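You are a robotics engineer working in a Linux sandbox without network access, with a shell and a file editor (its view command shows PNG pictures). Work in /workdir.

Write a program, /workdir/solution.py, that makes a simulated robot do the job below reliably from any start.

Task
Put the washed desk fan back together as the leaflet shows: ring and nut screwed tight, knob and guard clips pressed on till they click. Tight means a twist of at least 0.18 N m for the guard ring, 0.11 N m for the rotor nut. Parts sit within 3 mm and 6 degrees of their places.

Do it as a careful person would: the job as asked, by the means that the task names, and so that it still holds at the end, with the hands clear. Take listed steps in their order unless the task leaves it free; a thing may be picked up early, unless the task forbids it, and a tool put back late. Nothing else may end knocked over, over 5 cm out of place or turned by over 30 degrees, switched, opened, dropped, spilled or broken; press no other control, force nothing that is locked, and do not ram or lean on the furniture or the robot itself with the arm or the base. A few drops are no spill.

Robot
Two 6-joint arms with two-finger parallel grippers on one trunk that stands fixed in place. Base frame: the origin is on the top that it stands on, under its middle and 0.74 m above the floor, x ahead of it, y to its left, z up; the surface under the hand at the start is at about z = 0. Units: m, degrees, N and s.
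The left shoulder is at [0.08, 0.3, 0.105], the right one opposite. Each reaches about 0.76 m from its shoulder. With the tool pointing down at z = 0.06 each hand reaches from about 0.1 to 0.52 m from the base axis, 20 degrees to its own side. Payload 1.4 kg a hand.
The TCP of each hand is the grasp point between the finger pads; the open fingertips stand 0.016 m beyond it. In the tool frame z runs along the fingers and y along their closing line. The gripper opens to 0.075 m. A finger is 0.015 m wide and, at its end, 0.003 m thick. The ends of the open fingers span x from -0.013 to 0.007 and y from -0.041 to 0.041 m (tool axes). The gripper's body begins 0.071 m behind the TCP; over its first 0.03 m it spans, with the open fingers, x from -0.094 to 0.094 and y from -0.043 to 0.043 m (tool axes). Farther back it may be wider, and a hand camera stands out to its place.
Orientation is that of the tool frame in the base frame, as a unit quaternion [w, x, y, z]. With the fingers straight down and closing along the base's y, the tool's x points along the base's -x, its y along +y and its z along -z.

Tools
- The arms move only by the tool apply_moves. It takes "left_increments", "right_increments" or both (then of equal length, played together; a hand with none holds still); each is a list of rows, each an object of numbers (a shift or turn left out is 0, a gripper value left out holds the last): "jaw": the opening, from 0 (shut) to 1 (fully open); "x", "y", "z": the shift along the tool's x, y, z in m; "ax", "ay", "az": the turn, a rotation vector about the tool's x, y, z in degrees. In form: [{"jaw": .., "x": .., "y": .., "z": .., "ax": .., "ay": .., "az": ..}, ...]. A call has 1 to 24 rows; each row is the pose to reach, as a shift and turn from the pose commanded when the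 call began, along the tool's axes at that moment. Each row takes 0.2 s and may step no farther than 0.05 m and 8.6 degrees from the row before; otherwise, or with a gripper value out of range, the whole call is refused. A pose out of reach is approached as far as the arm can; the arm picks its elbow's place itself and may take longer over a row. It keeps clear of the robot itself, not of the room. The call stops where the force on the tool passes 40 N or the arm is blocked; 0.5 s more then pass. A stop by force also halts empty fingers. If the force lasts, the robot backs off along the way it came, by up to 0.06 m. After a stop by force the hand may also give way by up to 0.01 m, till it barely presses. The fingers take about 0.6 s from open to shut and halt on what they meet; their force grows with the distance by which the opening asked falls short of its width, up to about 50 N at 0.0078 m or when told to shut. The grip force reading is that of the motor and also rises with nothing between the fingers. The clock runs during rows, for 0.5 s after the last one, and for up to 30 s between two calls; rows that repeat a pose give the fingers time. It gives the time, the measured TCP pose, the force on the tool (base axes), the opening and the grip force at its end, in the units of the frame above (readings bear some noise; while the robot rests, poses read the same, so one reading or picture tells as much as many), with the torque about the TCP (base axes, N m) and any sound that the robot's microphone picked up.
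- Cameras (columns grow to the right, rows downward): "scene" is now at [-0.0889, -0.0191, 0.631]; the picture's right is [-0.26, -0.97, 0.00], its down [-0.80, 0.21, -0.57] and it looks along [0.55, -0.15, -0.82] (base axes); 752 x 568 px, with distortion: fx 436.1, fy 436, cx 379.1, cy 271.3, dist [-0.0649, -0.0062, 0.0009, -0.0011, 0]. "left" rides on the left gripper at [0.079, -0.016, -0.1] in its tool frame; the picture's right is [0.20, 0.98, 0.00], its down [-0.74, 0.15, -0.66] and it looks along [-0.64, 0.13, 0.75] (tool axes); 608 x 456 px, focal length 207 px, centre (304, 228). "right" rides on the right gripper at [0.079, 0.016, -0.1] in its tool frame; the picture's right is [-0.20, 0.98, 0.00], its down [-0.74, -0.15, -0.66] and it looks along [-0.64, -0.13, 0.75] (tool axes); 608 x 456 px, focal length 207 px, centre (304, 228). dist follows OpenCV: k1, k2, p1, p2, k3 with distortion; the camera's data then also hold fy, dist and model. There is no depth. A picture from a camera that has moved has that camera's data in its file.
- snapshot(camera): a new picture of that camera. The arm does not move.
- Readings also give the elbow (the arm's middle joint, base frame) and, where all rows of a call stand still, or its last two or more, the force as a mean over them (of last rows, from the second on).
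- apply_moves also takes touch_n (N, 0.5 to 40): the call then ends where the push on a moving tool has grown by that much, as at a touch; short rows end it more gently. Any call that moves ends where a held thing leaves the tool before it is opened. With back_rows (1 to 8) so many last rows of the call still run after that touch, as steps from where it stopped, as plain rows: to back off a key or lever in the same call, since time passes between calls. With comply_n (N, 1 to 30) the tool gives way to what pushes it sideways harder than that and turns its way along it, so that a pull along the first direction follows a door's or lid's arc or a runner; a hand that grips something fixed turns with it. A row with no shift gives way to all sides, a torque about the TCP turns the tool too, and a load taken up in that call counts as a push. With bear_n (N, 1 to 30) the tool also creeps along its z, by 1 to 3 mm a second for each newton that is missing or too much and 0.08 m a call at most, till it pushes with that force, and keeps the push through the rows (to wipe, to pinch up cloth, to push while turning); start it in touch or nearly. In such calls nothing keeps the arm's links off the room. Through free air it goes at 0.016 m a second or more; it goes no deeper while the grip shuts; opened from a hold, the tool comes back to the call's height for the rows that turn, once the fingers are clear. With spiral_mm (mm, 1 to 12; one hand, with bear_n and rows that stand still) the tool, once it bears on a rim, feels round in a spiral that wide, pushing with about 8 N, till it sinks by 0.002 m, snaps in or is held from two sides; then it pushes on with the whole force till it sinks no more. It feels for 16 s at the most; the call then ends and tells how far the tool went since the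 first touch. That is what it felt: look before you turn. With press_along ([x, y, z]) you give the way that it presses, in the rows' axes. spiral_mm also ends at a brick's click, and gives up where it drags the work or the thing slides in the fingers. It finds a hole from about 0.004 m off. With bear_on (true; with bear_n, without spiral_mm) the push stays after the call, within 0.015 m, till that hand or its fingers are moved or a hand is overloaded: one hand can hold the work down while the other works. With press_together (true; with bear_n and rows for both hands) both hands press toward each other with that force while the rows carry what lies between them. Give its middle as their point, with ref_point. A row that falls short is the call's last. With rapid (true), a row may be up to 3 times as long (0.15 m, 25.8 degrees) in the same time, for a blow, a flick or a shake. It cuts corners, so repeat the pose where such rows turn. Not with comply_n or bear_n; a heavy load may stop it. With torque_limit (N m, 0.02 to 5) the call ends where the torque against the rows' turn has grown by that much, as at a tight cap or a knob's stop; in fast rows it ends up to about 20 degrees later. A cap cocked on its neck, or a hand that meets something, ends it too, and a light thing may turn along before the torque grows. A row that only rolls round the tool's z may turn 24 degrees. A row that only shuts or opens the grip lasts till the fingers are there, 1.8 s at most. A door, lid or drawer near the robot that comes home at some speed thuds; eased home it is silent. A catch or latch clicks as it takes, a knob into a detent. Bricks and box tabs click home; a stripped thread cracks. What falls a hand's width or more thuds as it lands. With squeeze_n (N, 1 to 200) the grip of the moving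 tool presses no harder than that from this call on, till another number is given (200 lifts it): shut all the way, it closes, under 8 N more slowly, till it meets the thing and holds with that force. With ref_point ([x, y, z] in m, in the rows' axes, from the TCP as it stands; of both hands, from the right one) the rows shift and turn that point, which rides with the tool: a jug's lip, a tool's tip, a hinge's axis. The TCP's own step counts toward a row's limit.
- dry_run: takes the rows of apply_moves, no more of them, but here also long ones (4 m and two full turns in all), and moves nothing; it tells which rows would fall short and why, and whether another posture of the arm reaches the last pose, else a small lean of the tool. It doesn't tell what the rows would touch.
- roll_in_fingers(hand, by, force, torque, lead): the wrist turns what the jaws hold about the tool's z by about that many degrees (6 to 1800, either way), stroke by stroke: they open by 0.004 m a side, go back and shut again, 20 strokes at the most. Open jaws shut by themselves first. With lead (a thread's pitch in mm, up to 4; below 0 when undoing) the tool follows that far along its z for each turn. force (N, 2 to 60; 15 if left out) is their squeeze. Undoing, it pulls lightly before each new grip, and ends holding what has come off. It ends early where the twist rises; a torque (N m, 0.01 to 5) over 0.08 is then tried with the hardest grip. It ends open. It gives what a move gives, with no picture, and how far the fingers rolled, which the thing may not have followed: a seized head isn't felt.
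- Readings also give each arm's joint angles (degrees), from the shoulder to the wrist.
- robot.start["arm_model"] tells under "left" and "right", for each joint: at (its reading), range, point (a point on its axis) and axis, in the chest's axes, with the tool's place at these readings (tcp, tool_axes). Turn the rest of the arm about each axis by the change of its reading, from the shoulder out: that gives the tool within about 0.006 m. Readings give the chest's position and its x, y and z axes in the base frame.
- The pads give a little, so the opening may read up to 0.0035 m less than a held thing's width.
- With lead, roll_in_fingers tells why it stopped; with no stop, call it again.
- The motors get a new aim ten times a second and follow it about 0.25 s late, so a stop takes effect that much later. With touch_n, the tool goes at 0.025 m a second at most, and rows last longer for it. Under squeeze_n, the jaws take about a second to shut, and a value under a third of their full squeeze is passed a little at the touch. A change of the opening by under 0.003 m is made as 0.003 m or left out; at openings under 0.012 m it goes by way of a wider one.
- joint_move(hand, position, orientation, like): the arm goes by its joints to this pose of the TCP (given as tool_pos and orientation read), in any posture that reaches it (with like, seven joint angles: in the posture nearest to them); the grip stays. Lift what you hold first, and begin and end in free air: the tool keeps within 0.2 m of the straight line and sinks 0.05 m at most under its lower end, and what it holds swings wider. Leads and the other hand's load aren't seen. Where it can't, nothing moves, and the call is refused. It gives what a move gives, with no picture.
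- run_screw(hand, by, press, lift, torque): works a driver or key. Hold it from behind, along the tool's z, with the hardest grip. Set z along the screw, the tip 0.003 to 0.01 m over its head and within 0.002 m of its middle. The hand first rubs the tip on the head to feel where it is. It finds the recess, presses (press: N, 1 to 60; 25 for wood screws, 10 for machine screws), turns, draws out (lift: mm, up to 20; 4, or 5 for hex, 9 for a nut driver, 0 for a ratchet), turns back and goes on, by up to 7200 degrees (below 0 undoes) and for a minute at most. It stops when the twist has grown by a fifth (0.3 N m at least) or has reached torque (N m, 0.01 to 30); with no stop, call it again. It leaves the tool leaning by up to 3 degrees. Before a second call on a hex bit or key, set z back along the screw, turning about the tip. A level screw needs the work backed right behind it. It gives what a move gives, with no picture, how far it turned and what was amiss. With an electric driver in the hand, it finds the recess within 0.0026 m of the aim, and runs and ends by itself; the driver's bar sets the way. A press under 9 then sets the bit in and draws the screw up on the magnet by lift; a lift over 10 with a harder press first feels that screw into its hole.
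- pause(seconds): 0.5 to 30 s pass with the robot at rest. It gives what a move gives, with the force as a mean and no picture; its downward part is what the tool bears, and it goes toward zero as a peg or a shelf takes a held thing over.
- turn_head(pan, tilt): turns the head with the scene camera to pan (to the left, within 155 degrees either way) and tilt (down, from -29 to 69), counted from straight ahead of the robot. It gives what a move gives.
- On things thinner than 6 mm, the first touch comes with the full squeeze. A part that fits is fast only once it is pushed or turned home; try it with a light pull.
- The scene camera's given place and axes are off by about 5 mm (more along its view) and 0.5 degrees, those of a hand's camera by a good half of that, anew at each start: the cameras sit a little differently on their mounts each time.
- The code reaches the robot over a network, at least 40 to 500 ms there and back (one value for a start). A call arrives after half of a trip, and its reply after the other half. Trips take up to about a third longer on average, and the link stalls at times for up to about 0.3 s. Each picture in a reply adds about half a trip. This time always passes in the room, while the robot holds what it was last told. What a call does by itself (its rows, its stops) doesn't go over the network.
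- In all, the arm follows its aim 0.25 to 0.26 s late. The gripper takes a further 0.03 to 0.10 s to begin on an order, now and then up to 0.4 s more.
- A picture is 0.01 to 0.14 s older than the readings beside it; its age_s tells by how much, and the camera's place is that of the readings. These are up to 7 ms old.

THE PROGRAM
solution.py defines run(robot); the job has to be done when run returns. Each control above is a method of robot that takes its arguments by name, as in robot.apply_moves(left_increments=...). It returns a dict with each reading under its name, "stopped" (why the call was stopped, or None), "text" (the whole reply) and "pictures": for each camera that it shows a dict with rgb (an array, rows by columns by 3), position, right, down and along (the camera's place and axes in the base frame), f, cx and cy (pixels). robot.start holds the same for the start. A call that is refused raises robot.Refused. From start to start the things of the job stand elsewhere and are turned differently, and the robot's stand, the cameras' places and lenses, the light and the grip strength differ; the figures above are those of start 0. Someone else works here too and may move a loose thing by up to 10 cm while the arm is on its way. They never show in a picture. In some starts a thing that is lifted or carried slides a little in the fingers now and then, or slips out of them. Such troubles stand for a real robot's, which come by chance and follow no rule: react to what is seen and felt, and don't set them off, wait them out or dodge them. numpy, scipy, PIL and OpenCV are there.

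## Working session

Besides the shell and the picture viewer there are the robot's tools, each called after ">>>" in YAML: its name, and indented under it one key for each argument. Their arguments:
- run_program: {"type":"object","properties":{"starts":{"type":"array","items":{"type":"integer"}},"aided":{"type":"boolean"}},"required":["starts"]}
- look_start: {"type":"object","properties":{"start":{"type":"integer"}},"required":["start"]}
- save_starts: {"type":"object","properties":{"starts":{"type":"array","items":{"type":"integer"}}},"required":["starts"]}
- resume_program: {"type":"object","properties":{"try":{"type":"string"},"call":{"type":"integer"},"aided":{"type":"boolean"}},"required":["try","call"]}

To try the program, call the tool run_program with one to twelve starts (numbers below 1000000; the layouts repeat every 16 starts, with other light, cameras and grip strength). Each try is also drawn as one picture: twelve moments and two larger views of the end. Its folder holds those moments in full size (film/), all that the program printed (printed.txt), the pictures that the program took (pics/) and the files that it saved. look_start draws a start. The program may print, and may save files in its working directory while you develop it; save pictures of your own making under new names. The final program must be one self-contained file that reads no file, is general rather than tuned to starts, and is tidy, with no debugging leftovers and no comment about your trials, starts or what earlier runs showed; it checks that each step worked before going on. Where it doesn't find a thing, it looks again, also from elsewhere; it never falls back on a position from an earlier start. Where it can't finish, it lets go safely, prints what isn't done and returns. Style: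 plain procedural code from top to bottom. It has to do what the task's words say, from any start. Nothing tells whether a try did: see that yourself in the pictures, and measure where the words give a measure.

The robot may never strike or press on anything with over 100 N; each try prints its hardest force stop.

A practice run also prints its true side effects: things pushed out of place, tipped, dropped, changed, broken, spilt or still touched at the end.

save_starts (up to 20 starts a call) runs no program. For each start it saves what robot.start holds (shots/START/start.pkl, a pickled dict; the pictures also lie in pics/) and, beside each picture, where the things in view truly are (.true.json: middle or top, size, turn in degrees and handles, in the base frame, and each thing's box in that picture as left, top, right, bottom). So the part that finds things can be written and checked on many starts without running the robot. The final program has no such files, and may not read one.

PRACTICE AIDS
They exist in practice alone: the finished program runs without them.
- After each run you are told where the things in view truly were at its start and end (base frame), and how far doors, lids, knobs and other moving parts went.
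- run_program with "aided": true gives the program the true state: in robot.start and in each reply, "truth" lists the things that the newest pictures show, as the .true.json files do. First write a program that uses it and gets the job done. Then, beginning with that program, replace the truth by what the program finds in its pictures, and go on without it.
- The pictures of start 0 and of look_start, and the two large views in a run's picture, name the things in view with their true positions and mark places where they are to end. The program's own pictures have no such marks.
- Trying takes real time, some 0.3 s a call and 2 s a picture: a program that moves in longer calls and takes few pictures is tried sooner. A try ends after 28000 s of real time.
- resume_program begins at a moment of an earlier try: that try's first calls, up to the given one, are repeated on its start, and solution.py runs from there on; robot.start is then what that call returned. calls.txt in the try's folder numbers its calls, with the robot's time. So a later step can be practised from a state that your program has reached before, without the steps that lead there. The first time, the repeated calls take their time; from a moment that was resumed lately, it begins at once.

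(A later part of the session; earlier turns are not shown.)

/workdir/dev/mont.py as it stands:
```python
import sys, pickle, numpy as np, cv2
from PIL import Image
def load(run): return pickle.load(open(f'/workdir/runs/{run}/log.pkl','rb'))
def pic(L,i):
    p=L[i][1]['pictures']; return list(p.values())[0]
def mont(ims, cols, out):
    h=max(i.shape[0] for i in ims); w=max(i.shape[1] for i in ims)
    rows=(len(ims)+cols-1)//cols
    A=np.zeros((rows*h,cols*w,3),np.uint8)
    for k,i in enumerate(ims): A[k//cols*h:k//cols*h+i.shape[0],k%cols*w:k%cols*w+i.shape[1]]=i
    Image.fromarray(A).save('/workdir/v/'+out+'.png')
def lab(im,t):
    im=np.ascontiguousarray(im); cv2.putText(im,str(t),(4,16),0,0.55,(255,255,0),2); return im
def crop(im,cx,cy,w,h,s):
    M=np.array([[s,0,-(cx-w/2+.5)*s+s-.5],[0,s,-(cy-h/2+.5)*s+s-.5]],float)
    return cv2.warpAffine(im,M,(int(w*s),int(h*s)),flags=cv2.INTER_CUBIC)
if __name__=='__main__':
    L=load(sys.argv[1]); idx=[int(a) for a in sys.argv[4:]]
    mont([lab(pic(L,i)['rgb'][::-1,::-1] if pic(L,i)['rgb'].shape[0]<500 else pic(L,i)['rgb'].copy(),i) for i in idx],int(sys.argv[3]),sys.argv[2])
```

>>> run_program:
  starts: [150,151,152,153,154,155]

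```text
start 150: the program ran to its end; ended at 1725 s after 835 calls; force stops 0; side effects: none; picture: runs/042_start150/film.png
truly, at the start (base frame, m): desk fan body middle [0.42, -0.087, 0.084], turned 90.0 degrees; rear guard middle [0.398, 0.289, 0.036], turned -91.0 degrees; fan rotor middle [0.304, -0.379, 0.02], turned -55.0 degrees; front guard middle [0.447, -0.532, 0.029], turned -90.0 degrees; speed knob middle [0.447, 0.155, 0.013], turned 129.0 degrees; guard ring middle [0.433, 0.078, 0.011], turned 33.0 degrees; rotor nut middle [0.512, 0.136, 0.015], turned -95.0 degrees; guard clip middle [0.332, 0.166, 0.013], turned -81.0 degrees; guard clip middle [0.253, 0.218, 0.013], turned 56.0 degrees; guard clip middle [0.238, -0.608, 0.013], turned -178.0 degrees; guard clip middle [0.279, -0.548, 0.013], turned 7.0 degrees; left fan tray middle [0.385, 0.175, 0.006], turned -90.0 degrees; right fan tray middle [0.385, -0.465, 0.006], turned -90.0 degrees; daisy t-shirt middle [0.332, 0.487, 0.044], its own corners (two of the hem, then the upper outer ends) [[0.34, 0.393, 0.003], [0.314, 0.497, 0.002], [0.461, 0.406, 0.012], [0.273, 0.418, 0.001]], the middle of its top edge [0.364, 0.597, 0.005], 12% lying open; desk fan leaflet middle [0.648, -0.164, 0.133], turned -90.0 degrees
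truly, at the end (base frame, m): desk fan body middle [0.284, -0.078, 0.084], turned 87.0 degrees; rear guard middle [0.25, -0.076, 0.136], turned -92.0 degrees; fan rotor middle [0.251, -0.076, 0.141], turned -6.0 degrees; front guard middle [0.25, -0.077, 0.177], turned -3.0 degrees; guard ring middle [0.25, -0.076, 0.115], turned -4.0 degrees; rotor nut middle [0.25, -0.076, 0.166], turned -141.0 degrees; guard clip middle [0.325, -0.008, 0.165], turned -150.0 degrees; guard clip middle [0.182, -0.002, 0.165], turned 105.0 degrees; guard clip middle [0.319, -0.151, 0.165], turned 178.0 degrees; guard clip middle [0.176, -0.145, 0.165], turned 90.0 degrees; daisy t-shirt middle [0.332, 0.487, 0.044], its own corners (two of the hem, then the upper outer ends) [[0.34, 0.393, 0.003], [0.314, 0.497, 0.002], [0.461, 0.406, 0.012], [0.273, 0.418, 0.001]], the middle of its top edge [0.364, 0.597, 0.005], 12% lying open; right fan tray middle [0.385, -0.465, 0.006], turned -90.0 degrees; left fan tray middle [0.385, 0.175, 0.006], turned -90.0 degrees
Setback: no way down to the clip.
Setback: no way down to the clip.
Setback: no way down to the clip.
Setback: no way down to the clip.
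The fan is put together.

start 151: the program ran to its end; ended at 1837 s after 854 calls; force stops 0; side effects: df clip2 is still touched; picture: runs/042_start151/film.png
truly, at the start (base frame, m): desk fan body middle [0.41, 0.186, 0.084], turned -88.0 degrees; rear guard middle [0.449, 0.523, 0.036], turned -6.0 degrees; fan rotor middle [0.304, -0.079, 0.02], turned -55.0 degrees; front guard middle [0.447, -0.232, 0.029], turned -90.0 degrees; speed knob middle [0.253, 0.551, 0.013], turned 30.0 degrees; guard ring middle [0.475, 0.365, 0.011], turned -90.0 degrees; rotor nut middle [0.41, 0.386, 0.015], turned 18.0 degrees; guard clip middle [0.321, 0.453, 0.013], turned -171.0 degrees; guard clip middle [0.388, 0.297, 0.008], turned 40.0 degrees; guard clip middle [0.243, -0.316, 0.013], turned 16.0 degrees; guard clip middle [0.482, -0.12, 0.013], turned 16.0 degrees; right fan tray middle [0.385, -0.165, 0.006], turned -90.0 degrees; left fan tray middle [0.385, 0.475, 0.006], turned -90.0 degrees; desk fan leaflet middle [0.647, 0.155, 0.133], turned -90.0 degrees
truly, at the end (base frame, m): desk fan body middle [0.234, 0.15, 0.084], turned -89.0 degrees; rear guard middle [0.268, 0.15, 0.136], turned -89.0 degrees; fan rotor middle [0.268, 0.15, 0.141], turned -3.0 degrees; front guard middle [0.268, 0.15, 0.177], turned 1.0 degrees; speed knob middle [0.156, 0.15, 0.03], turned -29.0 degrees; guard ring middle [0.268, 0.151, 0.115], turned -155.0 degrees; rotor nut middle [0.268, 0.151, 0.166], turned -138.0 degrees; guard clip middle [0.388, 0.297, 0.008], turned 40.0 degrees; guard clip middle [0.224, -0.286, 0.031], turned 13.0 degrees; guard clip middle [0.482, -0.12, 0.013], turned 16.0 degrees; right fan tray middle [0.385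, -0.165, 0.006], turned -90.0 degrees
Setback: the knob has been moved.
Setback: cannot make out the rotor in the fingers.
Setback: no way over the place of the rotor.
Setback: cannot make out the clip in the fingers.
Setback: no way to put the clip down.
Setback: no way to put the clip down.
Setback: no way to put the clip down.
Setback: no way to put the clip down.
Setback: no way to put the clip down.
Setback: no way to put the clip down.
Setback: no way to put the clip down.
Setback: no way to put the clip down.
Setback: no way to put the clip down.
Not done: mount clip, mount clip, mount clip, mount clip

start 152: the program ran to its end; ended at 1234 s after 676 calls; force stops 0; side effects: none; picture: runs/042_start152/film.png
truly, at the start (base frame, m): desk fan body middle [0.364, -0.055, 0.084], turned -95.0 degrees; rear guard middle [0.429, 0.293, 0.036], turned 109.0 degrees; fan rotor middle [0.254, -0.329, 0.02], turned -55.0 degrees; front guard middle [0.397, -0.482, 0.029], turned -90.0 degrees; speed knob middle [0.227, 0.215, 0.013], turned -168.0 degrees; guard ring middle [0.392, 0.124, 0.011], turned 171.0 degrees; rotor nut middle [0.272, 0.222, 0.015], turned 80.0 degrees; guard clip middle [0.329, 0.154, 0.013], turned 82.0 degrees; guard clip middle [0.198, 0.108, 0.013], turned -157.0 degrees; guard clip middle [0.271, -0.564, 0.013], turned 148.0 degrees; guard clip middle [0.225, -0.594, 0.008], turned 138.0 degrees; left fan tray middle [0.335, 0.225, 0.006], turned -90.0 degrees; right fan tray middle [0.335, -0.415, 0.006], turned -90.0 degrees; daisy t-shirt middle [0.282, 0.537, 0.044], its own corners (two of the hem, then the upper outer ends) [[0.29, 0.443, 0.003], [0.264, 0.547, 0.002], [0.411, 0.456, 0.012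], [0.223, 0.468, 0.001]], the middle of its top edge [0.314, 0.647, 0.005], 12% lying open; desk fan leaflet middle [0.597, -0.095, 0.133], turned -90.0 degrees
truly, at the end (base frame, m): desk fan body middle [0.245, -0.033, 0.084], turned -95.0 degrees; rear guard middle [0.279, -0.035, 0.136], turned 85.0 degrees; fan rotor middle [0.279, -0.035, 0.141], turned -6.0 degrees; front guard middle [0.397, -0.482, 0.029], turned -90.0 degrees; speed knob middle [0.167, -0.026, 0.03], turned 119.0 degrees; guard ring middle [0.279, -0.036, 0.115], turned 135.0 degrees; rotor nut middle [0.247, -0.327, 0.015], turned -177.0 degrees; guard clip middle [0.329, 0.154, 0.013], turned 82.0 degrees; guard clip middle [0.198, 0.108, 0.013], turned -157.0 degrees; guard clip middle [0.271, -0.564, 0.013], turned 148.0 degrees; guard clip middle [0.225, -0.594, 0.008], turned 138.0 degrees; daisy t-shirt middle [0.282, 0.537, 0.044], its own corners (two of the hem, then the upper outer ends) [[0.29, 0.443, 0.003], [0.264, 0.547, 0.002], [0.411, 0.456, 0.012], [0.223, 0.468, 0.001]], the middle of its top edge [0.314, 0.647, 0.005], 12% lying open; right fan tray middle [0.335, -0.415, 0.006], turned -90.0 degrees; left fan tray middle [0.335, 0.225, 0.006], turned -90.0 degrees
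Setback: the nut does not sit right.
Setback: the nut does not go on.
Setback: no way down to the nut.
Setback: no way down to the nut.
Setback: no way down to the nut.
Not done: mount nut, screw nut, mount front guard, mount clip, mount clip, mount clip, mount clip

start 153: the program ran to its end; ended at 1085 s after 583 calls; force stops 0; side effects: none; picture: runs/042_start153/film.png
truly, at the start (base frame, m): desk fan body middle [0.409, -0.045, 0.084], turned -81.0 degrees; rear guard middle [0.371, 0.378, 0.036], turned 87.0 degrees; fan rotor middle [0.304, -0.279, 0.02], turned -55.0 degrees; front guard middle [0.447, -0.432, 0.029], turned -90.0 degrees; speed knob middle [0.238, 0.224, 0.013], turned 77.0 degrees; guard ring middle [0.5, 0.086, 0.006], turned -31.0 degrees; rotor nut middle [0.4, 0.18, 0.015], turned 170.0 degrees; guard clip middle [0.213, 0.339, 0.013], turned -178.0 degrees; guard clip middle [0.244, 0.281, 0.013], turned 8.0 degrees; guard clip middle [0.504, -0.287, 0.013], turned 3.0 degrees; guard clip middle [0.301, -0.494, 0.013], turned -70.0 degrees; left fan tray middle [0.357, 0.294, 0.006], turned -83.0 degrees; right fan tray middle [0.385, -0.365, 0.006], turned -90.0 degrees; daisy t-shirt middle [0.332, 0.587, 0.044], its own corners (two of the hem, then the upper outer ends) [[0.34, 0.493, 0.003], [0.314, 0.597, 0.002], [0.461, 0.506, 0.012], [0.273, 0.518, 0.001]], the middle of its top edge [0.364, 0.697, 0.005], 12% lying open; desk fan leaflet middle [0.647, -0.045, 0.133], turned -90.0 degrees
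truly, at the end (base frame, m): desk fan body middle [0.236, -0.005, 0.084], turned -86.0 degrees; rear guard middle [0.27, -0.003, 0.136], turned 4.0 degrees; fan rotor middle [0.27, -0.003, 0.141], turned -8.0 degrees; front guard middle [0.447, -0.432, 0.029], turned -90.0 degrees; speed knob middle [0.159, -0.011, 0.03], turned 0.0 degrees; guard ring middle [0.27, -0.003, 0.115], turned -64.0 degrees; rotor nut middle [0.228, 0.037, 0.13], turned 28.0 degrees; guard clip middle [0.213, 0.339, 0.013], turned -178.0 degrees; guard clip middle [0.244, 0.281, 0.013], turned 8.0 degrees; guard clip middle [0.504, -0.287, 0.013], turned 3.0 degrees; guard clip middle [0.301, -0.494, 0.013], turned -70.0 degrees; daisy t-shirt middle [0.332, 0.587, 0.044], its own corners (two of the hem, then the upper outer ends) [[0.34, 0.493, 0.003], [0.314, 0.597, 0.002], [0.461, 0.506, 0.012], [0.273, 0.518, 0.001]], the middle of its top edge [0.364, 0.697, 0.005], 12% lying open; right fan tray middle [0.385, -0.365, 0.006], turned -90.0 degrees; left fan tray middle [0.357, 0.294, 0.006], turned -83.0 degrees
Setback: the rear guard does not sit right.
Setback: the nut does not sit right.
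Setback: no nut is found.
Setback: no nut is found.
Setback: no nut is found.
Setback: no nut is found.
Not done: mount nut, screw nut, mount front guard, mount clip, mount clip, mount clip, mount clip

start 154: the program ran to its end; ended at 1559 s after 840 calls; force stops 0; side effects: none; picture: runs/042_start154/film.png
truly, at the start (base frame, m): desk fan body middle [0.423, -0.152, 0.084], turned -82.0 degrees; rear guard middle [0.441, 0.268, 0.036], turned -99.0 degrees; fan rotor middle [0.304, -0.379, 0.02], turned -55.0 degrees; front guard middle [0.447, -0.532, 0.029], turned -90.0 degrees; speed knob middle [0.217, -0.002, 0.008], turned 21.0 degrees; guard ring middle [0.498, -0.014, 0.006], turned 117.0 degrees; rotor nut middle [0.261, 0.268, 0.015], turned -10.0 degrees; guard clip middle [0.213, 0.151, 0.008], turned -59.0 degrees; guard clip middle [0.287, 0.133, 0.013], turned -9.0 degrees; guard clip middle [0.239, -0.654, 0.007], turned -174.0 degrees; guard clip middle [0.276, -0.658, 0.007], turned -1.0 degrees; left fan tray middle [0.385, 0.175, 0.006], turned -90.0 degrees; right fan tray middle [0.385, -0.465, 0.006], turned -90.0 degrees; daisy t-shirt middle [0.332, 0.487, 0.044], its own corners (two of the hem, then the upper outer ends) [[0.34, 0.393, 0.003], [0.314, 0.497, 0.002], [0.461, 0.406, 0.012], [0.273, 0.418, 0.001]], the middle of its top edge [0.364, 0.597, 0.005], 12% lying open; desk fan leaflet middle [0.647, -0.145, 0.133], turned -90.0 degrees
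truly, at the end (base frame, m): desk fan body middle [0.311, -0.126, 0.084], turned -80.0 degrees; rear guard middle [0.345, -0.119, 0.136], turned -79.0 degrees; fan rotor middle [0.345, -0.119, 0.141], turned 8.0 degrees; front guard middle [0.345, -0.119, 0.177], turned 11.0 degrees; speed knob middle [0.235, -0.14, 0.03], turned -6.0 degrees; guard ring middle [0.345, -0.119, 0.115], turned 55.0 degrees; rotor nut middle [0.345, -0.119, 0.166], turned -81.0 degrees; guard clip middle [0.261, -0.062, 0.165], turned -92.0 degrees; guard clip middle [0.402, -0.036, 0.165], turned -48.0 degrees; guard clip middle [0.239, -0.654, 0.007], turned -174.0 degrees; guard clip middle [0.165, 0.067, 0.007], turned -153.0 degrees; daisy t-shirt middle [0.332, 0.487, 0.044], its own corners (two of the hem, then the upper outer ends) [[0.34, 0.393, 0.003], [0.314, 0.497, 0.002], [0.461, 0.406, 0.012], [0.273, 0.418, 0.001]], the middle of its top edge [0.364, 0.597, 0.005], 12% lying open; right fan tray middle [0.385, -0.465, 0.006], turned -90.0 degrees; left fan tray middle [0.385, 0.175, 0.006], turned -90.0 degrees
Setback: the clip does not click.
Setback: no way down to the clip.
Setback: no way down to the clip.
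Setback: no way down to the clip.
Setback: no way down to the clip.
Setback: no way down to the clip.
Not done: mount clip, mount clip

start 155: the program ran to its end; ended at 1483 s after 724 calls; force stops 0; side effects: none; picture: runs/042_start155/film.png
truly, at the start (base frame, m): desk fan body middle [0.394, -0.112, 0.084], turned 72.0 degrees; rear guard middle [0.383, 0.27, 0.036], turned -85.0 degrees; fan rotor middle [0.304, -0.379, 0.02], turned -55.0 degrees; front guard middle [0.447, -0.532, 0.029], turned -90.0 degrees; speed knob middle [0.509, 0.153, 0.013], turned -125.0 degrees; guard ring middle [0.483, 0.068, 0.011], turned -39.0 degrees; rotor nut middle [0.442, 0.137, 0.015], turned 177.0 degrees; guard clip middle [0.237, 0.274, 0.013], turned 167.0 degrees; guard clip middle [0.384, 0.156, 0.013], turned -125.0 degrees; guard clip middle [0.214, -0.502, 0.008], turned -4.0 degrees; guard clip middle [0.318, -0.553, 0.013], turned 32.0 degrees; left fan tray middle [0.374, 0.185, 0.006], turned -86.0 degrees; right fan tray middle [0.385, -0.465, 0.006], turned -90.0 degrees; daisy t-shirt middle [0.332, 0.487, 0.044], its own corners (two of the hem, then the upper outer ends) [[0.34, 0.393, 0.003], [0.314, 0.497, 0.002], [0.461, 0.406, 0.012], [0.273, 0.418, 0.001]], the middle of its top edge [0.364, 0.597, 0.005], 12% lying open; desk fan leaflet middle [0.647, -0.145, 0.133], turned -90.0 degrees
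truly, at the end (base frame, m): desk fan body middle [0.286, -0.096, 0.084], turned 71.0 degrees; rear guard middle [0.254, -0.085, 0.136], turned -109.0 degrees; fan rotor middle [0.254, -0.085, 0.141], turned -20.0 degrees; front guard middle [0.255, -0.085, 0.177], turned -19.0 degrees; guard ring middle [0.254, -0.085, 0.115], turned -74.0 degrees; rotor nut middle [0.254, -0.085, 0.166], turned 133.0 degrees; guard clip middle [0.21, 0.006, 0.165], turned 50.0 degrees; guard clip middle [0.345, -0.04, 0.165], turned -152.0 degrees; guard clip middle [0.164, -0.129, 0.165], turned 28.0 degrees; guard clip middle [0.299, -0.175, 0.165], turned 107.0 degrees; daisy t-shirt middle [0.332, 0.487, 0.044], its own corners (two of the hem, then the upper outer ends) [[0.34, 0.393, 0.003], [0.314, 0.497, 0.002], [0.461, 0.406, 0.012], [0.273, 0.418, 0.001]], the middle of its top edge [0.364, 0.597, 0.005], 12% lying open; right fan tray middle [0.385, -0.465, 0.006], turned -90.0 degrees; left fan tray middle [0.374, 0.185, 0.006], turned -86.0 degrees
The fan is put together.
```

```bash
cd /workdir; cat > dev/lg.sh <<'EOF'
#!/bin/bash
# lg.sh RUN_START from to [width] : log lines between two calls
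f=/workdir/runs/${1/_/_start}/log.txt
awk -F'[][ ]' -v a=$2 -v b=$3 '$2>=a && $2<=b' $f | grep -v " CK " | cut -c1-${4:-170}
EOF
chmod +x dev/lg.sh; for s in 150 151 152 153 154 155; do echo "--- $s"; grep "TROUBLE\|thud\|=====" runs/042_start$s/log.txt | sed 's/===== //; s/ [0-9]*\]/]/' | tr '\n' ';' | cut -c1-1100; echo; done
```

```text
--- 150
[56] place_body body;[79] mount knob;[126] mount rear guard;[177] mount ring;[222] screw ring;[282] mount rotor;[317] mount nut;[350] screw nut;[484] mount front guard;[536] mount clip;[548] TROUBLE no way down to the clip;[579] TROUBLE no way down to the clip;[610] TROUBLE no way down to the clip;[641] TROUBLE no way down to the clip;[700] mount clip;[740] mount clip;[790] mount clip;[828] empty_hands;

--- 151
[56] place_body body;[79] mount knob;[88] TROUBLE the knob has been moved;[148] mount rear guard;[199] mount ring;[243] screw ring;[317] mount rotor;[337] TROUBLE cannot make out the rotor in the fingers;[391] TROUBLE no way over the place of the rotor;[464] mount nut;[502] screw nut;[688] mount front guard;[729] mount clip;[812] TROUBLE cannot make out the clip in the fingers;[818] TROUBLE no way to put the clip down;[825] TROUBLE no way to put the clip down;[830] TROUBLE no way to put the clip down;[834] TROUBLE no way to put the clip down;[834] empty_hands;[838] TROUBLE no way to put the clip down;[842] TROUBLE no way to put the clip down;[846] TROUBLE no way to put the clip down;[850] TROUBLE no way to put the clip down;[854] TROUBLE no way to put the clip down;

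--- 152
[56] place_body body;[80] mount knob;[120] mount rear guard;[172] mount ring;[218] screw ring;[290] mount rotor;[325] mount nut;[360] TROUBLE the nut does not sit right;[561] TROUBLE the nut does not go on;[608] TROUBLE no way down to the nut;[639] TROUBLE no way down to the nut;[670] TROUBLE no way down to the nut;[670] empty_hands;

--- 153
[58] place_body body;[83] mount knob;[126] mount rear guard;[179] TROUBLE the rear guard does not sit right;[232] mount ring;[272] screw ring;[329] mount rotor;[363] mount nut;[401] TROUBLE the nut does not sit right;[452] TROUBLE no nut is found;[495] TROUBLE no nut is found;[537] TROUBLE no nut is found;[579] TROUBLE no nut is found;[579] empty_hands;

--- 154
[56] place_body body;[80] mount knob;[119] mount rear guard;[170] mount ring;[211] screw ring;[273] mount rotor;[307] mount nut;[344] screw nut;[463] mount front guard;[506] mount clip;[544] mount clip;[596] TROUBLE the clip does not click;[667] mount clip;[706] TROUBLE no way down to the clip;[738] TROUBLE no way down to the clip;[770] TROUBLE no way down to the clip;[802] TROUBLE no way down to the clip;[834] TROUBLE no way down to the clip;[834] empty_hands;

--- 155
[56] place_body body;[82] mount knob;[125] mount rear guard;[177] mount ring;[216] screw ring;[278] mount rotor;[318] mount nut;[362] screw nut;[513] mount front guard;[549] mount clip;[588] mount clip;[630] mount clip;[675] mount clip;[715] empty_hands;
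```

```bash
cd /workdir; dev/lg.sh 042_152 325 565 175
```

```text
[325 633] fan (275.7 -35.9 0.7 | -0.0 0.3 174.9) f0.81 l0.91 d80
[325 633] inspect True rotor (1.0 0.3 125.7 | 0.0 0.1 -89.6) f0.65 l0.00   d81
[325 633] ===== mount nut
[332 651] examine left nut (271.6 221.2 7.1 | 1.0 -2.9 -0.2) f0.94  d91
[332 651] choose left nut merit 0.90 tilt 26 aside 0 2 pinch [ 0.   -0.   11.42]
[338 663] take left nut f0.93 gap 26.7 grip err [-0.52 -0.   -0.16] d92
[340 665]   load nut f0.86 dgrip [-0.5  0.   2.4  0.1  2.6 -0. ] d93
[343 680] watch right True dist 234
[343 680] line_up (0.4 -0.5 168.0 | -0.0 0.0 150.0)
[345 680]   load nut f0.63 dgrip [ 0.6 -0.1 -1.2  0.1  0.7 -0. ] rel (2.2 -2.2 184.6 | -0.6 -0.1 150.4) fan f0.62 l0.68 d96
[352 688]   load nut f0.85 dgrip [ 0.1  0.1 -0.2  0.2 -0.6 -0.1] rel (0.1 -0.9 172.6 | -0.4 0.4 149.2) fan f0.70 l0.90 d97
[353 692]   dip 12.6 True [-2.1, 2.9, 0.3]
[355 692]   load nut f0.77 dgrip [ 0.2 -0.2  0.1  0.2  0.4 -0.1] rel (-0.7 0.4 165.7 | -1.5 -0.5 149.3) fan f0.70 l0.87 d98
[360 698] fan (276.7 -36.3 1.0 | -0.1 0.3 174.8) f0.73 l0.87 d99
[360 698] inspect False nut (-0.1 0.1 163.9 | -0.2 0.1 150.0) f0.01 l0.00   d100
[360 698] TROUBLE the nut does not sit right
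[382 743] fan (276.0 -35.5 0.7 | 0.1 0.2 174.8) f0.78 l0.86 d101
[382 743] found body 0.69 (276 -35) front guard 0.66 (395 -486) nut 0.84 (470 -180) clip 0.85 (332 153) clip 0.81 (194 108) clip 0.79 (221 -594) clip 0.76 (269 -567) back 0.55
[388 760] fan (276.6 -36.1 1.1 | 0.0 0.1 174.8) f0.78 l0.78 d102
[388 760] stray False nut (-8.8 -4.0 166.5 | -7.4 3.6 160.6) f0.04 l0.00 d104
[394 774] examine right nut (475.2 -178.1 19.8 | -0.1 1.1 10.9) INV f0.90  d114
[394 774] turn_over right (475.2 -178.1 19.8 | -0.1 1.1 10.9) INV
[404 792] take right nut f0.53 gap 26.7 grip err [ 0.01 -0.15  1.08] d115
[406 794]   load nut f0.72 dgrip [-0.9 -0.   0.5 -0.   2.   0. ] d116
[406 794] put_down right 6 (269.2 -318.1 21.7 | 32.5 -49.8 91.6)
[410 805]   dip 4.0 True [-1.5, 0.5, 1.9]
[419 825] examine right nut (249.8 -331.0 10.5 | 0.6 0.4 -6.3) f0.97  d126
[419 825] choose right nut merit 0.94 tilt 15 aside -17 4 pinch [ 0.    0.   10.92]
[425 836] take right nut f0.84 gap 26.2 grip err [-0.01  0.   -0.18] d127
[427 838]   load nut f0.88 dgrip [-0.   0.2  2.2 -0.   4.5  0. ] d128
[430 852] watch left True dist 244
[430 852] line_up (0.3 0.5 168.0 | -0.0 -0.0 -100.0)
[432 852]   load nut f0.77 dgrip [-1.   0.   1.1  0.   0.2 -0. ] rel (0.3 -0.7 182.1 | 0.1 0.0 -100.1) fan f0.72 l0.81 d129
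[439 860]   load nut f0.72 dgrip [-2.8 -0.5  3.8  0.8 -0.9  0.9] rel (-1.7 -1.3 170.4 | -0.0 1.2 -99.9) fan f0.72 l0.84 d131
[444 866]   load nut f0.69 dgrip [-0.8 -0.2  1.2  0.   0.1  0. ] rel (0.1 0.7 170.7 | -0.2 1.2 -100.4) fan f0.71 l0.81 d132
[445 869]   dip 10.7 True [-2.2, -2.5, 1.2]
[447 869]   load nut f0.66 dgrip [ 0.2 -0.  -0.4 -0.  -0.2  0. ] rel (-0.1 -0.4 166.5 | 0.6 0.7 -100.2) fan f0.72 l0.82 d133
[448 871]   press 3 8 True [-0.4, -2.0, 6.2] z 192.6
[450 871]   load nut f0.68 dgrip [ 0.1  0.  -0.2 -0.  -0.1  0. ] rel (0.2 -0.2 166.6 | 0.7 0.8 -100.0) fan f0.73 l0.82 d134
[451 874] line_up (1.0 1.7 168.0 | -0.0 -0.0 -100.0)
[453 874]   load nut f0.63 dgrip [-0.7 -0.1  0.9  0.  -0.2  0. ] rel (0.7 -1.3 172.3 | -0.8 1.5 -100.1) fan f0.61 l0.63 d136
[459 881]   load nut f0.62 dgrip [ 0.3 -0.  -0.3 -0.   0.1  0. ] rel (1.2 3.0 173.1 | -0.2 1.7 -99.3) fan f0.73 l0.84 d138
[460 885]   dip 13.1 True [-0.2, -1.6, 1.9]
[462 885]   load nut f0.66 dgrip [ 0.1  0.   0.  -0.   0.1  0. ] rel (-0.1 1.7 166.1 | 1.2 1.0 -99.4) fan f0.74 l0.84 d139
[463 887]   press 3 8 True [0.6, 0.9, 8.1] z 192.6
[465 887]   load nut f0.68 dgrip [ 0.3  0.1 -0.5 -0.1 -0.  -0. ] rel (0.3 2.0 166.4 | 1.4 0.9 -99.3) fan f0.72 l0.82 d140
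[466 890] line_up (-0.5 -0.9 168.0 | -0.0 -0.0 -100.0)
[468 890]   load nut f0.67 dgrip [-0.1  0.  -0.  -0.  -0.3  0. ] rel (1.0 2.7 174.2 | -0.5 2.1 -99.3) fan f0.60 l0.57 d141
[474 897]   load nut f0.65 dgrip [ 1.1  0.2 -1.3  0.3  0.6  0. ] rel (1.5 1.7 173.0 | 0.4 1.5 -100.9) fan f0.71 l0.80 d143
[480 903]   load nut f0.64 dgrip [ 0.   0.  -0.2 -0.1 -0.4  0. ] rel (0.5 0.7 173.6 | -0.3 2.0 -100.5) fan f0.70 l0.80 d145
[481 907]   dip 13.6 True [-1.3, -2.3, 1.1]
[483 907]   load nut f0.65 dgrip [-0.4 -0.1  0.8 -0.1  0.4  0. ] rel (-0.9 -0.8 167.2 | 1.2 1.1 -100.5) fan f0.72 l0.82 d146
[484 910]   press 3 8 True [0.4, 0.5, 6.7] z 192.9
[486 910]   load nut f0.63 dgrip [-0.2 -0.   0.3 -0.1 -0.   0. ] rel (-1.0 -0.9 166.9 | 1.3 1.0 -100.5) fan f0.72 l0.81 d148
[487 913] line_up (1.7 -0.3 168.0 | -0.0 -0.0 -100.0)
[489 913]   load nut f0.62 dgrip [-0.8 -0.1  0.9  0.  -0.6  0. ] rel (-1.3 -1.6 172.0 | -0.5 2.0 -100.6) fan f0.62 l0.59 d150
[493 917]   load nut f0.65 dgrip [ 0.2 -0.1 -0.2 -0.   0.1  0. ] rel (2.6 1.0 173.5 | -0.4 1.2 -101.3) fan f0.71 l0.86 d151
[494 920]   dip 13.5 True [-1.8, -1.1, 1.5]
[496 920]   load nut f0.69 dgrip [ 0.4 -0.  -0.5 -0.   0.4  0. ] rel (1.7 0.1 166.5 | 1.3 0.3 -101.3) fan f0.71 l0.82 d152
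[497 922]   press 3 8 True [1.3, 1.6, 9.1] z 192.9
[499 922]   load nut f0.70 dgrip [ 0.2  0.1 -0.4 -0.  -0.1  0. ] rel (2.1 0.3 166.7 | 1.4 0.2 -101.3) fan f0.71 l0.75 d153
[500 926] line_up (-1.1 1.3 168.0 | -0.0 -0.0 -100.0)
[502 926]   load nut f0.61 dgrip [-0.8 -0.1  1.3 -0.   0.   0. ] rel (1.6 -0.0 172.3 | 0.1 1.1 -101.4) fan f0.60 l0.59 d155
[508 932]   load nut f0.64 dgrip [ 0.4  0.  -0.7 -0.  -0.2  0. ] rel (0.2 2.4 173.2 | -0.0 1.9 -102.5) fan f0.72 l0.82 d157
[509 936]   dip 13.2 True [-1.2, -1.6, 2.2]
[511 936]   load nut f0.70 dgrip [ 0.   0.   0.1 -0.   0.4  0. ] rel (-1.1 0.5 166.4 | 1.5 0.9 -102.4) fan f0.72 l0.81 d158
[512 938]   press 3 8 True [-0.3, -1.3, 7.0] z 192.8
[514 938]   load nut f0.67 dgrip [ 0.1 -0.  -0.1 -0.   0.1  0. ] rel (-0.9 0.8 166.4 | 1.5 0.8 -102.5) fan f0.72 l0.84 d159
[515 942] line_up (1.7 2.7 168.0 | -0.0 -0.0 -100.0)
[517 942]   load nut f0.65 dgrip [ 0.3  0.2 -0.6 -0.3 -0.1 -1. ] rel (-0.2 1.6 174.6 | -0.1 2.0 -101.8) fan f0.61 l0.64 d161
[522 947]   load nut f0.62 dgrip [ 0.1 -0.1 -0.1 -0.  -0.   0. ] rel (2.1 4.3 172.5 | 0.1 1.6 -102.4) fan f0.73 l0.84 d163
[523 951]   dip 12.6 True [-2.0, -2.9, 0.2]
[525 951]   load nut f0.65 dgrip [-0.1  0.   0.1 -0.  -0.   0. ] rel (1.2 3.0 166.7 | 1.2 0.9 -102.4) fan f0.73 l0.84 d164
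[526 954] line_up (-1.2 -1.9 168.0 | -0.0 -0.0 -100.0)
[528 954]   load nut f0.61 dgrip [-0.3 -0.   0.2 -0.  -0.3  0. ] rel (1.3 3.2 173.8 | -0.5 1.9 -102.4) fan f0.71 l0.81 d166
[534 960]   load nut f0.63 dgrip [ 0.  -0.   0.2 -0.   0.3  0. ] rel (-0.3 -0.5 173.4 | -0.6 1.7 -103.7) fan f0.72 l0.80 d168
[535 964]   dip 13.4 True [-1.8, -3.3, 1.3]
[537 964]   load nut f0.63 dgrip [-0.1 -0.   0.1 -0.  -0.1 -0. ] rel (-2.2 -3.3 166.8 | 0.4 0.9 -103.7) fan f0.71 l0.84 d170
[538 967] line_up (2.8 -1.2 168.0 | -0.0 -0.0 -100.0)
[540 967]   load nut f0.62 dgrip [-0.2 -0.   0.3 -0.   0.1  0. ] rel (-1.4 -2.8 172.7 | -0.5 1.6 -103.7) fan f0.71 l0.84 d172
[545 972]   load nut f0.64 dgrip [ 0.  -0.  -0.2 -0.  -0.3  0. ] rel (3.4 -0.6 173.8 | -1.1 1.1 -103.3) fan f0.72 l0.82 d174
[546 976]   dip 13.8 True [-2.2, -2.0, 2.1]
[548 976]   load nut f0.66 dgrip [ 0.2  0.  -0.1 -0.   0.2 -0. ] rel (2.5 -1.9 166.4 | 0.5 -0.0 -103.3) fan f0.72 l0.81 d175
[549 979] line_up (-2.2 2.1 168.0 | -0.0 -0.0 -100.0)
[551 979]   load nut f0.63 dgrip [-0.2 -0.   0.1  0.  -0.2 -0. ] rel (3.0 -0.2 173.5 | -0.9 1.1 -103.3) fan f0.72 l0.78 d177
[557 986]   load nut f0.64 dgrip [ 0.4  0.1 -0.6 -0.  -0.1 -0. ] rel (-1.0 2.7 173.7 | -0.3 2.4 -104.1) fan f0.72 l0.81 d179
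[558 990]   dip 13.7 True [-2.7, -1.6, 1.5]
[560 990]   load nut f0.67 dgrip [-0.1  0.   0.4 -0.   0.5  0. ] rel (-2.3 0.9 166.6 | 1.3 1.3 -104.1) fan f0.71 l0.80 d180
[561 993] TROUBLE the nut does not go on
[565 1001] put_down right 7 (249.8 -331.0 10.4 | 0.6 0.5 -6.3)
```

```bash
cd /workdir; dev/lg.sh 042_153 363 452 175; echo; dev/lg.sh 042_153 160 232 175
```

```text
[363 693] fan (266.4 0.0 1.3 | 0.2 0.2 -174.9) f0.81 l0.89 d100
[363 693] inspect True rotor (0.2 -0.1 125.1 | 0.2 -0.6 -91.1) f0.66 l0.00   d101
[363 693] ===== mount nut
[370 713]   rim at 48
[370 713] examine left nut (396.1 183.0 6.1 | -0.7 -4.0 12.1) f0.87  d111
[370 713] choose left nut merit 0.93 tilt 24 aside 1 -1 pinch [ 0.   -0.   11.19]
[380 728] take left nut f0.91 gap 26.6 grip err [-0.41  0.   -0.41] d112
[382 730]   load nut f0.78 dgrip [-2.2  0.5  5.3 -0.2  5.5 -0.4] d114
[384 742] watch right True dist 251
[384 742] line_up (0.3 -0.5 168.0 | -0.0 0.0 149.0)
[386 742]   load nut f0.60 dgrip [-0.4  0.2 -0.3  0.  -1.3 -0. ] rel (1.1 -1.7 185.7 | 1.0 1.0 149.9) fan f0.80 l0.93 d117
[393 750]   load nut f0.60 dgrip [ 0.2  0.1  0.   0.  -0.  -0. ] rel (0.6 -1.5 172.0 | -0.7 0.1 148.8) fan f0.78 l0.91 d120
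[394 753]   dip 12.0 True [-1.8, 1.3, 2.0]
[396 753]   load nut f0.67 dgrip [ 0.3 -0.  -0.1  0.   0.1 -0. ] rel (0.5 -0.3 164.6 | -1.7 -0.7 148.8) fan f0.79 l0.90 d121
[401 758] fan (266.7 -1.0 1.0 | -0.0 0.4 -175.2) f0.79 l0.91 d122
[401 758] inspect False nut (0.1 -0.0 163.6 | -0.2 -0.1 149.0) f0.03 l0.00   d123
[401 758] TROUBLE the nut does not sit right
[424 803] fan (266.8 -0.6 0.6 | 0.1 0.2 -175.0) f0.79 l0.89 d124
[424 803] found body 0.67 (267 -1) front guard 0.69 (449 -429) clip 0.80 (302 -495) clip 0.77 (242 282) clip 0.76 (209 342) clip 0.76 (509 -282) back 0.56 {'left': np.float64(
[446 842] found body 0.67 (267 -1) front guard 0.68 (449 -429) clip 0.84 (209 342) clip 0.82 (239 285) clip 0.81 (302 -495) clip 0.80 (509 -282) back 0.56 {'left': np.float64(
[452 858] fan (267.4 -0.3 1.6 | 0.1 0.1 -175.0) f0.85 l0.95 d125
[452 858] stray False nut (-3.1 2.4 163.9 | -4.5 -4.0 141.9) f0.04 l0.00 d127
[452 858] TROUBLE no nut is found

[162 300]   load rear guard f0.62 dgrip [-0.1  0.1  0.1 -0.1 -0.   0. ] rel (0.4 0.8 125.5 | 0.3 1.0 89.8) fan f0.68 l0.15 d33
[162 300] line_up (0.1 -0.2 108.7 | -0.0 0.0 90.0)
[164 300]   load rear guard f0.63 dgrip [ 0.  0. -0. -0.  0.  0.] rel (0.3 0.8 125.4 | 0.2 1.0 89.8) fan f0.67 l0.14 d35
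[171 308]   load rear guard f0.64 dgrip [-0.1  0.1  0.4 -0.   0.1  0.1] rel (-0.6 -0.5 114.0 | -0.4 -0.0 89.7) fan f0.65 l0.17 d37
[172 312]   dip 13.3 True [-2.2, 0.9, -1.4]
[174 312]   load rear guard f0.66 dgrip [ 0.  -0.3 -0.5  0.4 -0.1  0.1] rel (-0.3 0.8 106.1 | -0.9 -1.6 89.1) fan f0.61 l0.32 d38
[179 318] fan (267.0 -0.7 1.2 | 0.1 0.1 154.5) f0.51 l0.25 d45
[179 318] inspect False rear guard (-0.7 1.0 104.4 | 0.5 0.0 89.3) f0.46 l0.20   d46
[179 318] TROUBLE the rear guard does not sit right
[203 365] fan (266.6 0.1 0.7 | 0.2 0.3 -175.4) f0.55 l0.65 d53
[203 365] found body 0.67 (267 0) front guard 0.66 (449 -429) rotor 0.80 (302 -282) ring 0.73 (497 93) nut 0.87 (398 183) clip 0.81 (305 -492) clip 0.76 (212 342) clip 0.76 (2
[225 406] found body 0.67 (267 0) front guard 0.66 (449 -429) rotor 0.82 (305 -276) ring 0.74 (494 90) nut 0.90 (398 183) clip 0.83 (209 342) clip 0.81 (302 -495) clip 0.81 (2
[232 427] fan (267.9 -0.7 0.6 | -0.0 0.2 -175.6) f0.47 l0.59 d60
[232 427] stray True rear guard (-0.2 0.4 105.4 | 0.2 0.0 89.0) f0.69 l0.82 d63
[232 427] fan (267.9 -0.7 0.7 | -0.0 0.2 -175.5) f0.46 l0.60 d70
[232 427] inspect True rear guard (-0.2 0.3 105.7 | 0.3 0.2 89.0) f0.65 l0.75   d71
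[232 427] ===== mount ring
```

```bash
cd /workdir; python dev/see.py 042_152 4 380 d98 r98 w100 r126 && cp v/a.png v/b.png; python dev/see.py 042_153 4 380 d121 r121 w123 d114 r114; ls v
```

```text
a.png
b.png
ba.pkl
fit9.pkl
geo4.pkl
geo9.pkl
grip.png
leaf0.png
match.pkl
sc0.png
sc1.png
sc2.png
sc3.png
```

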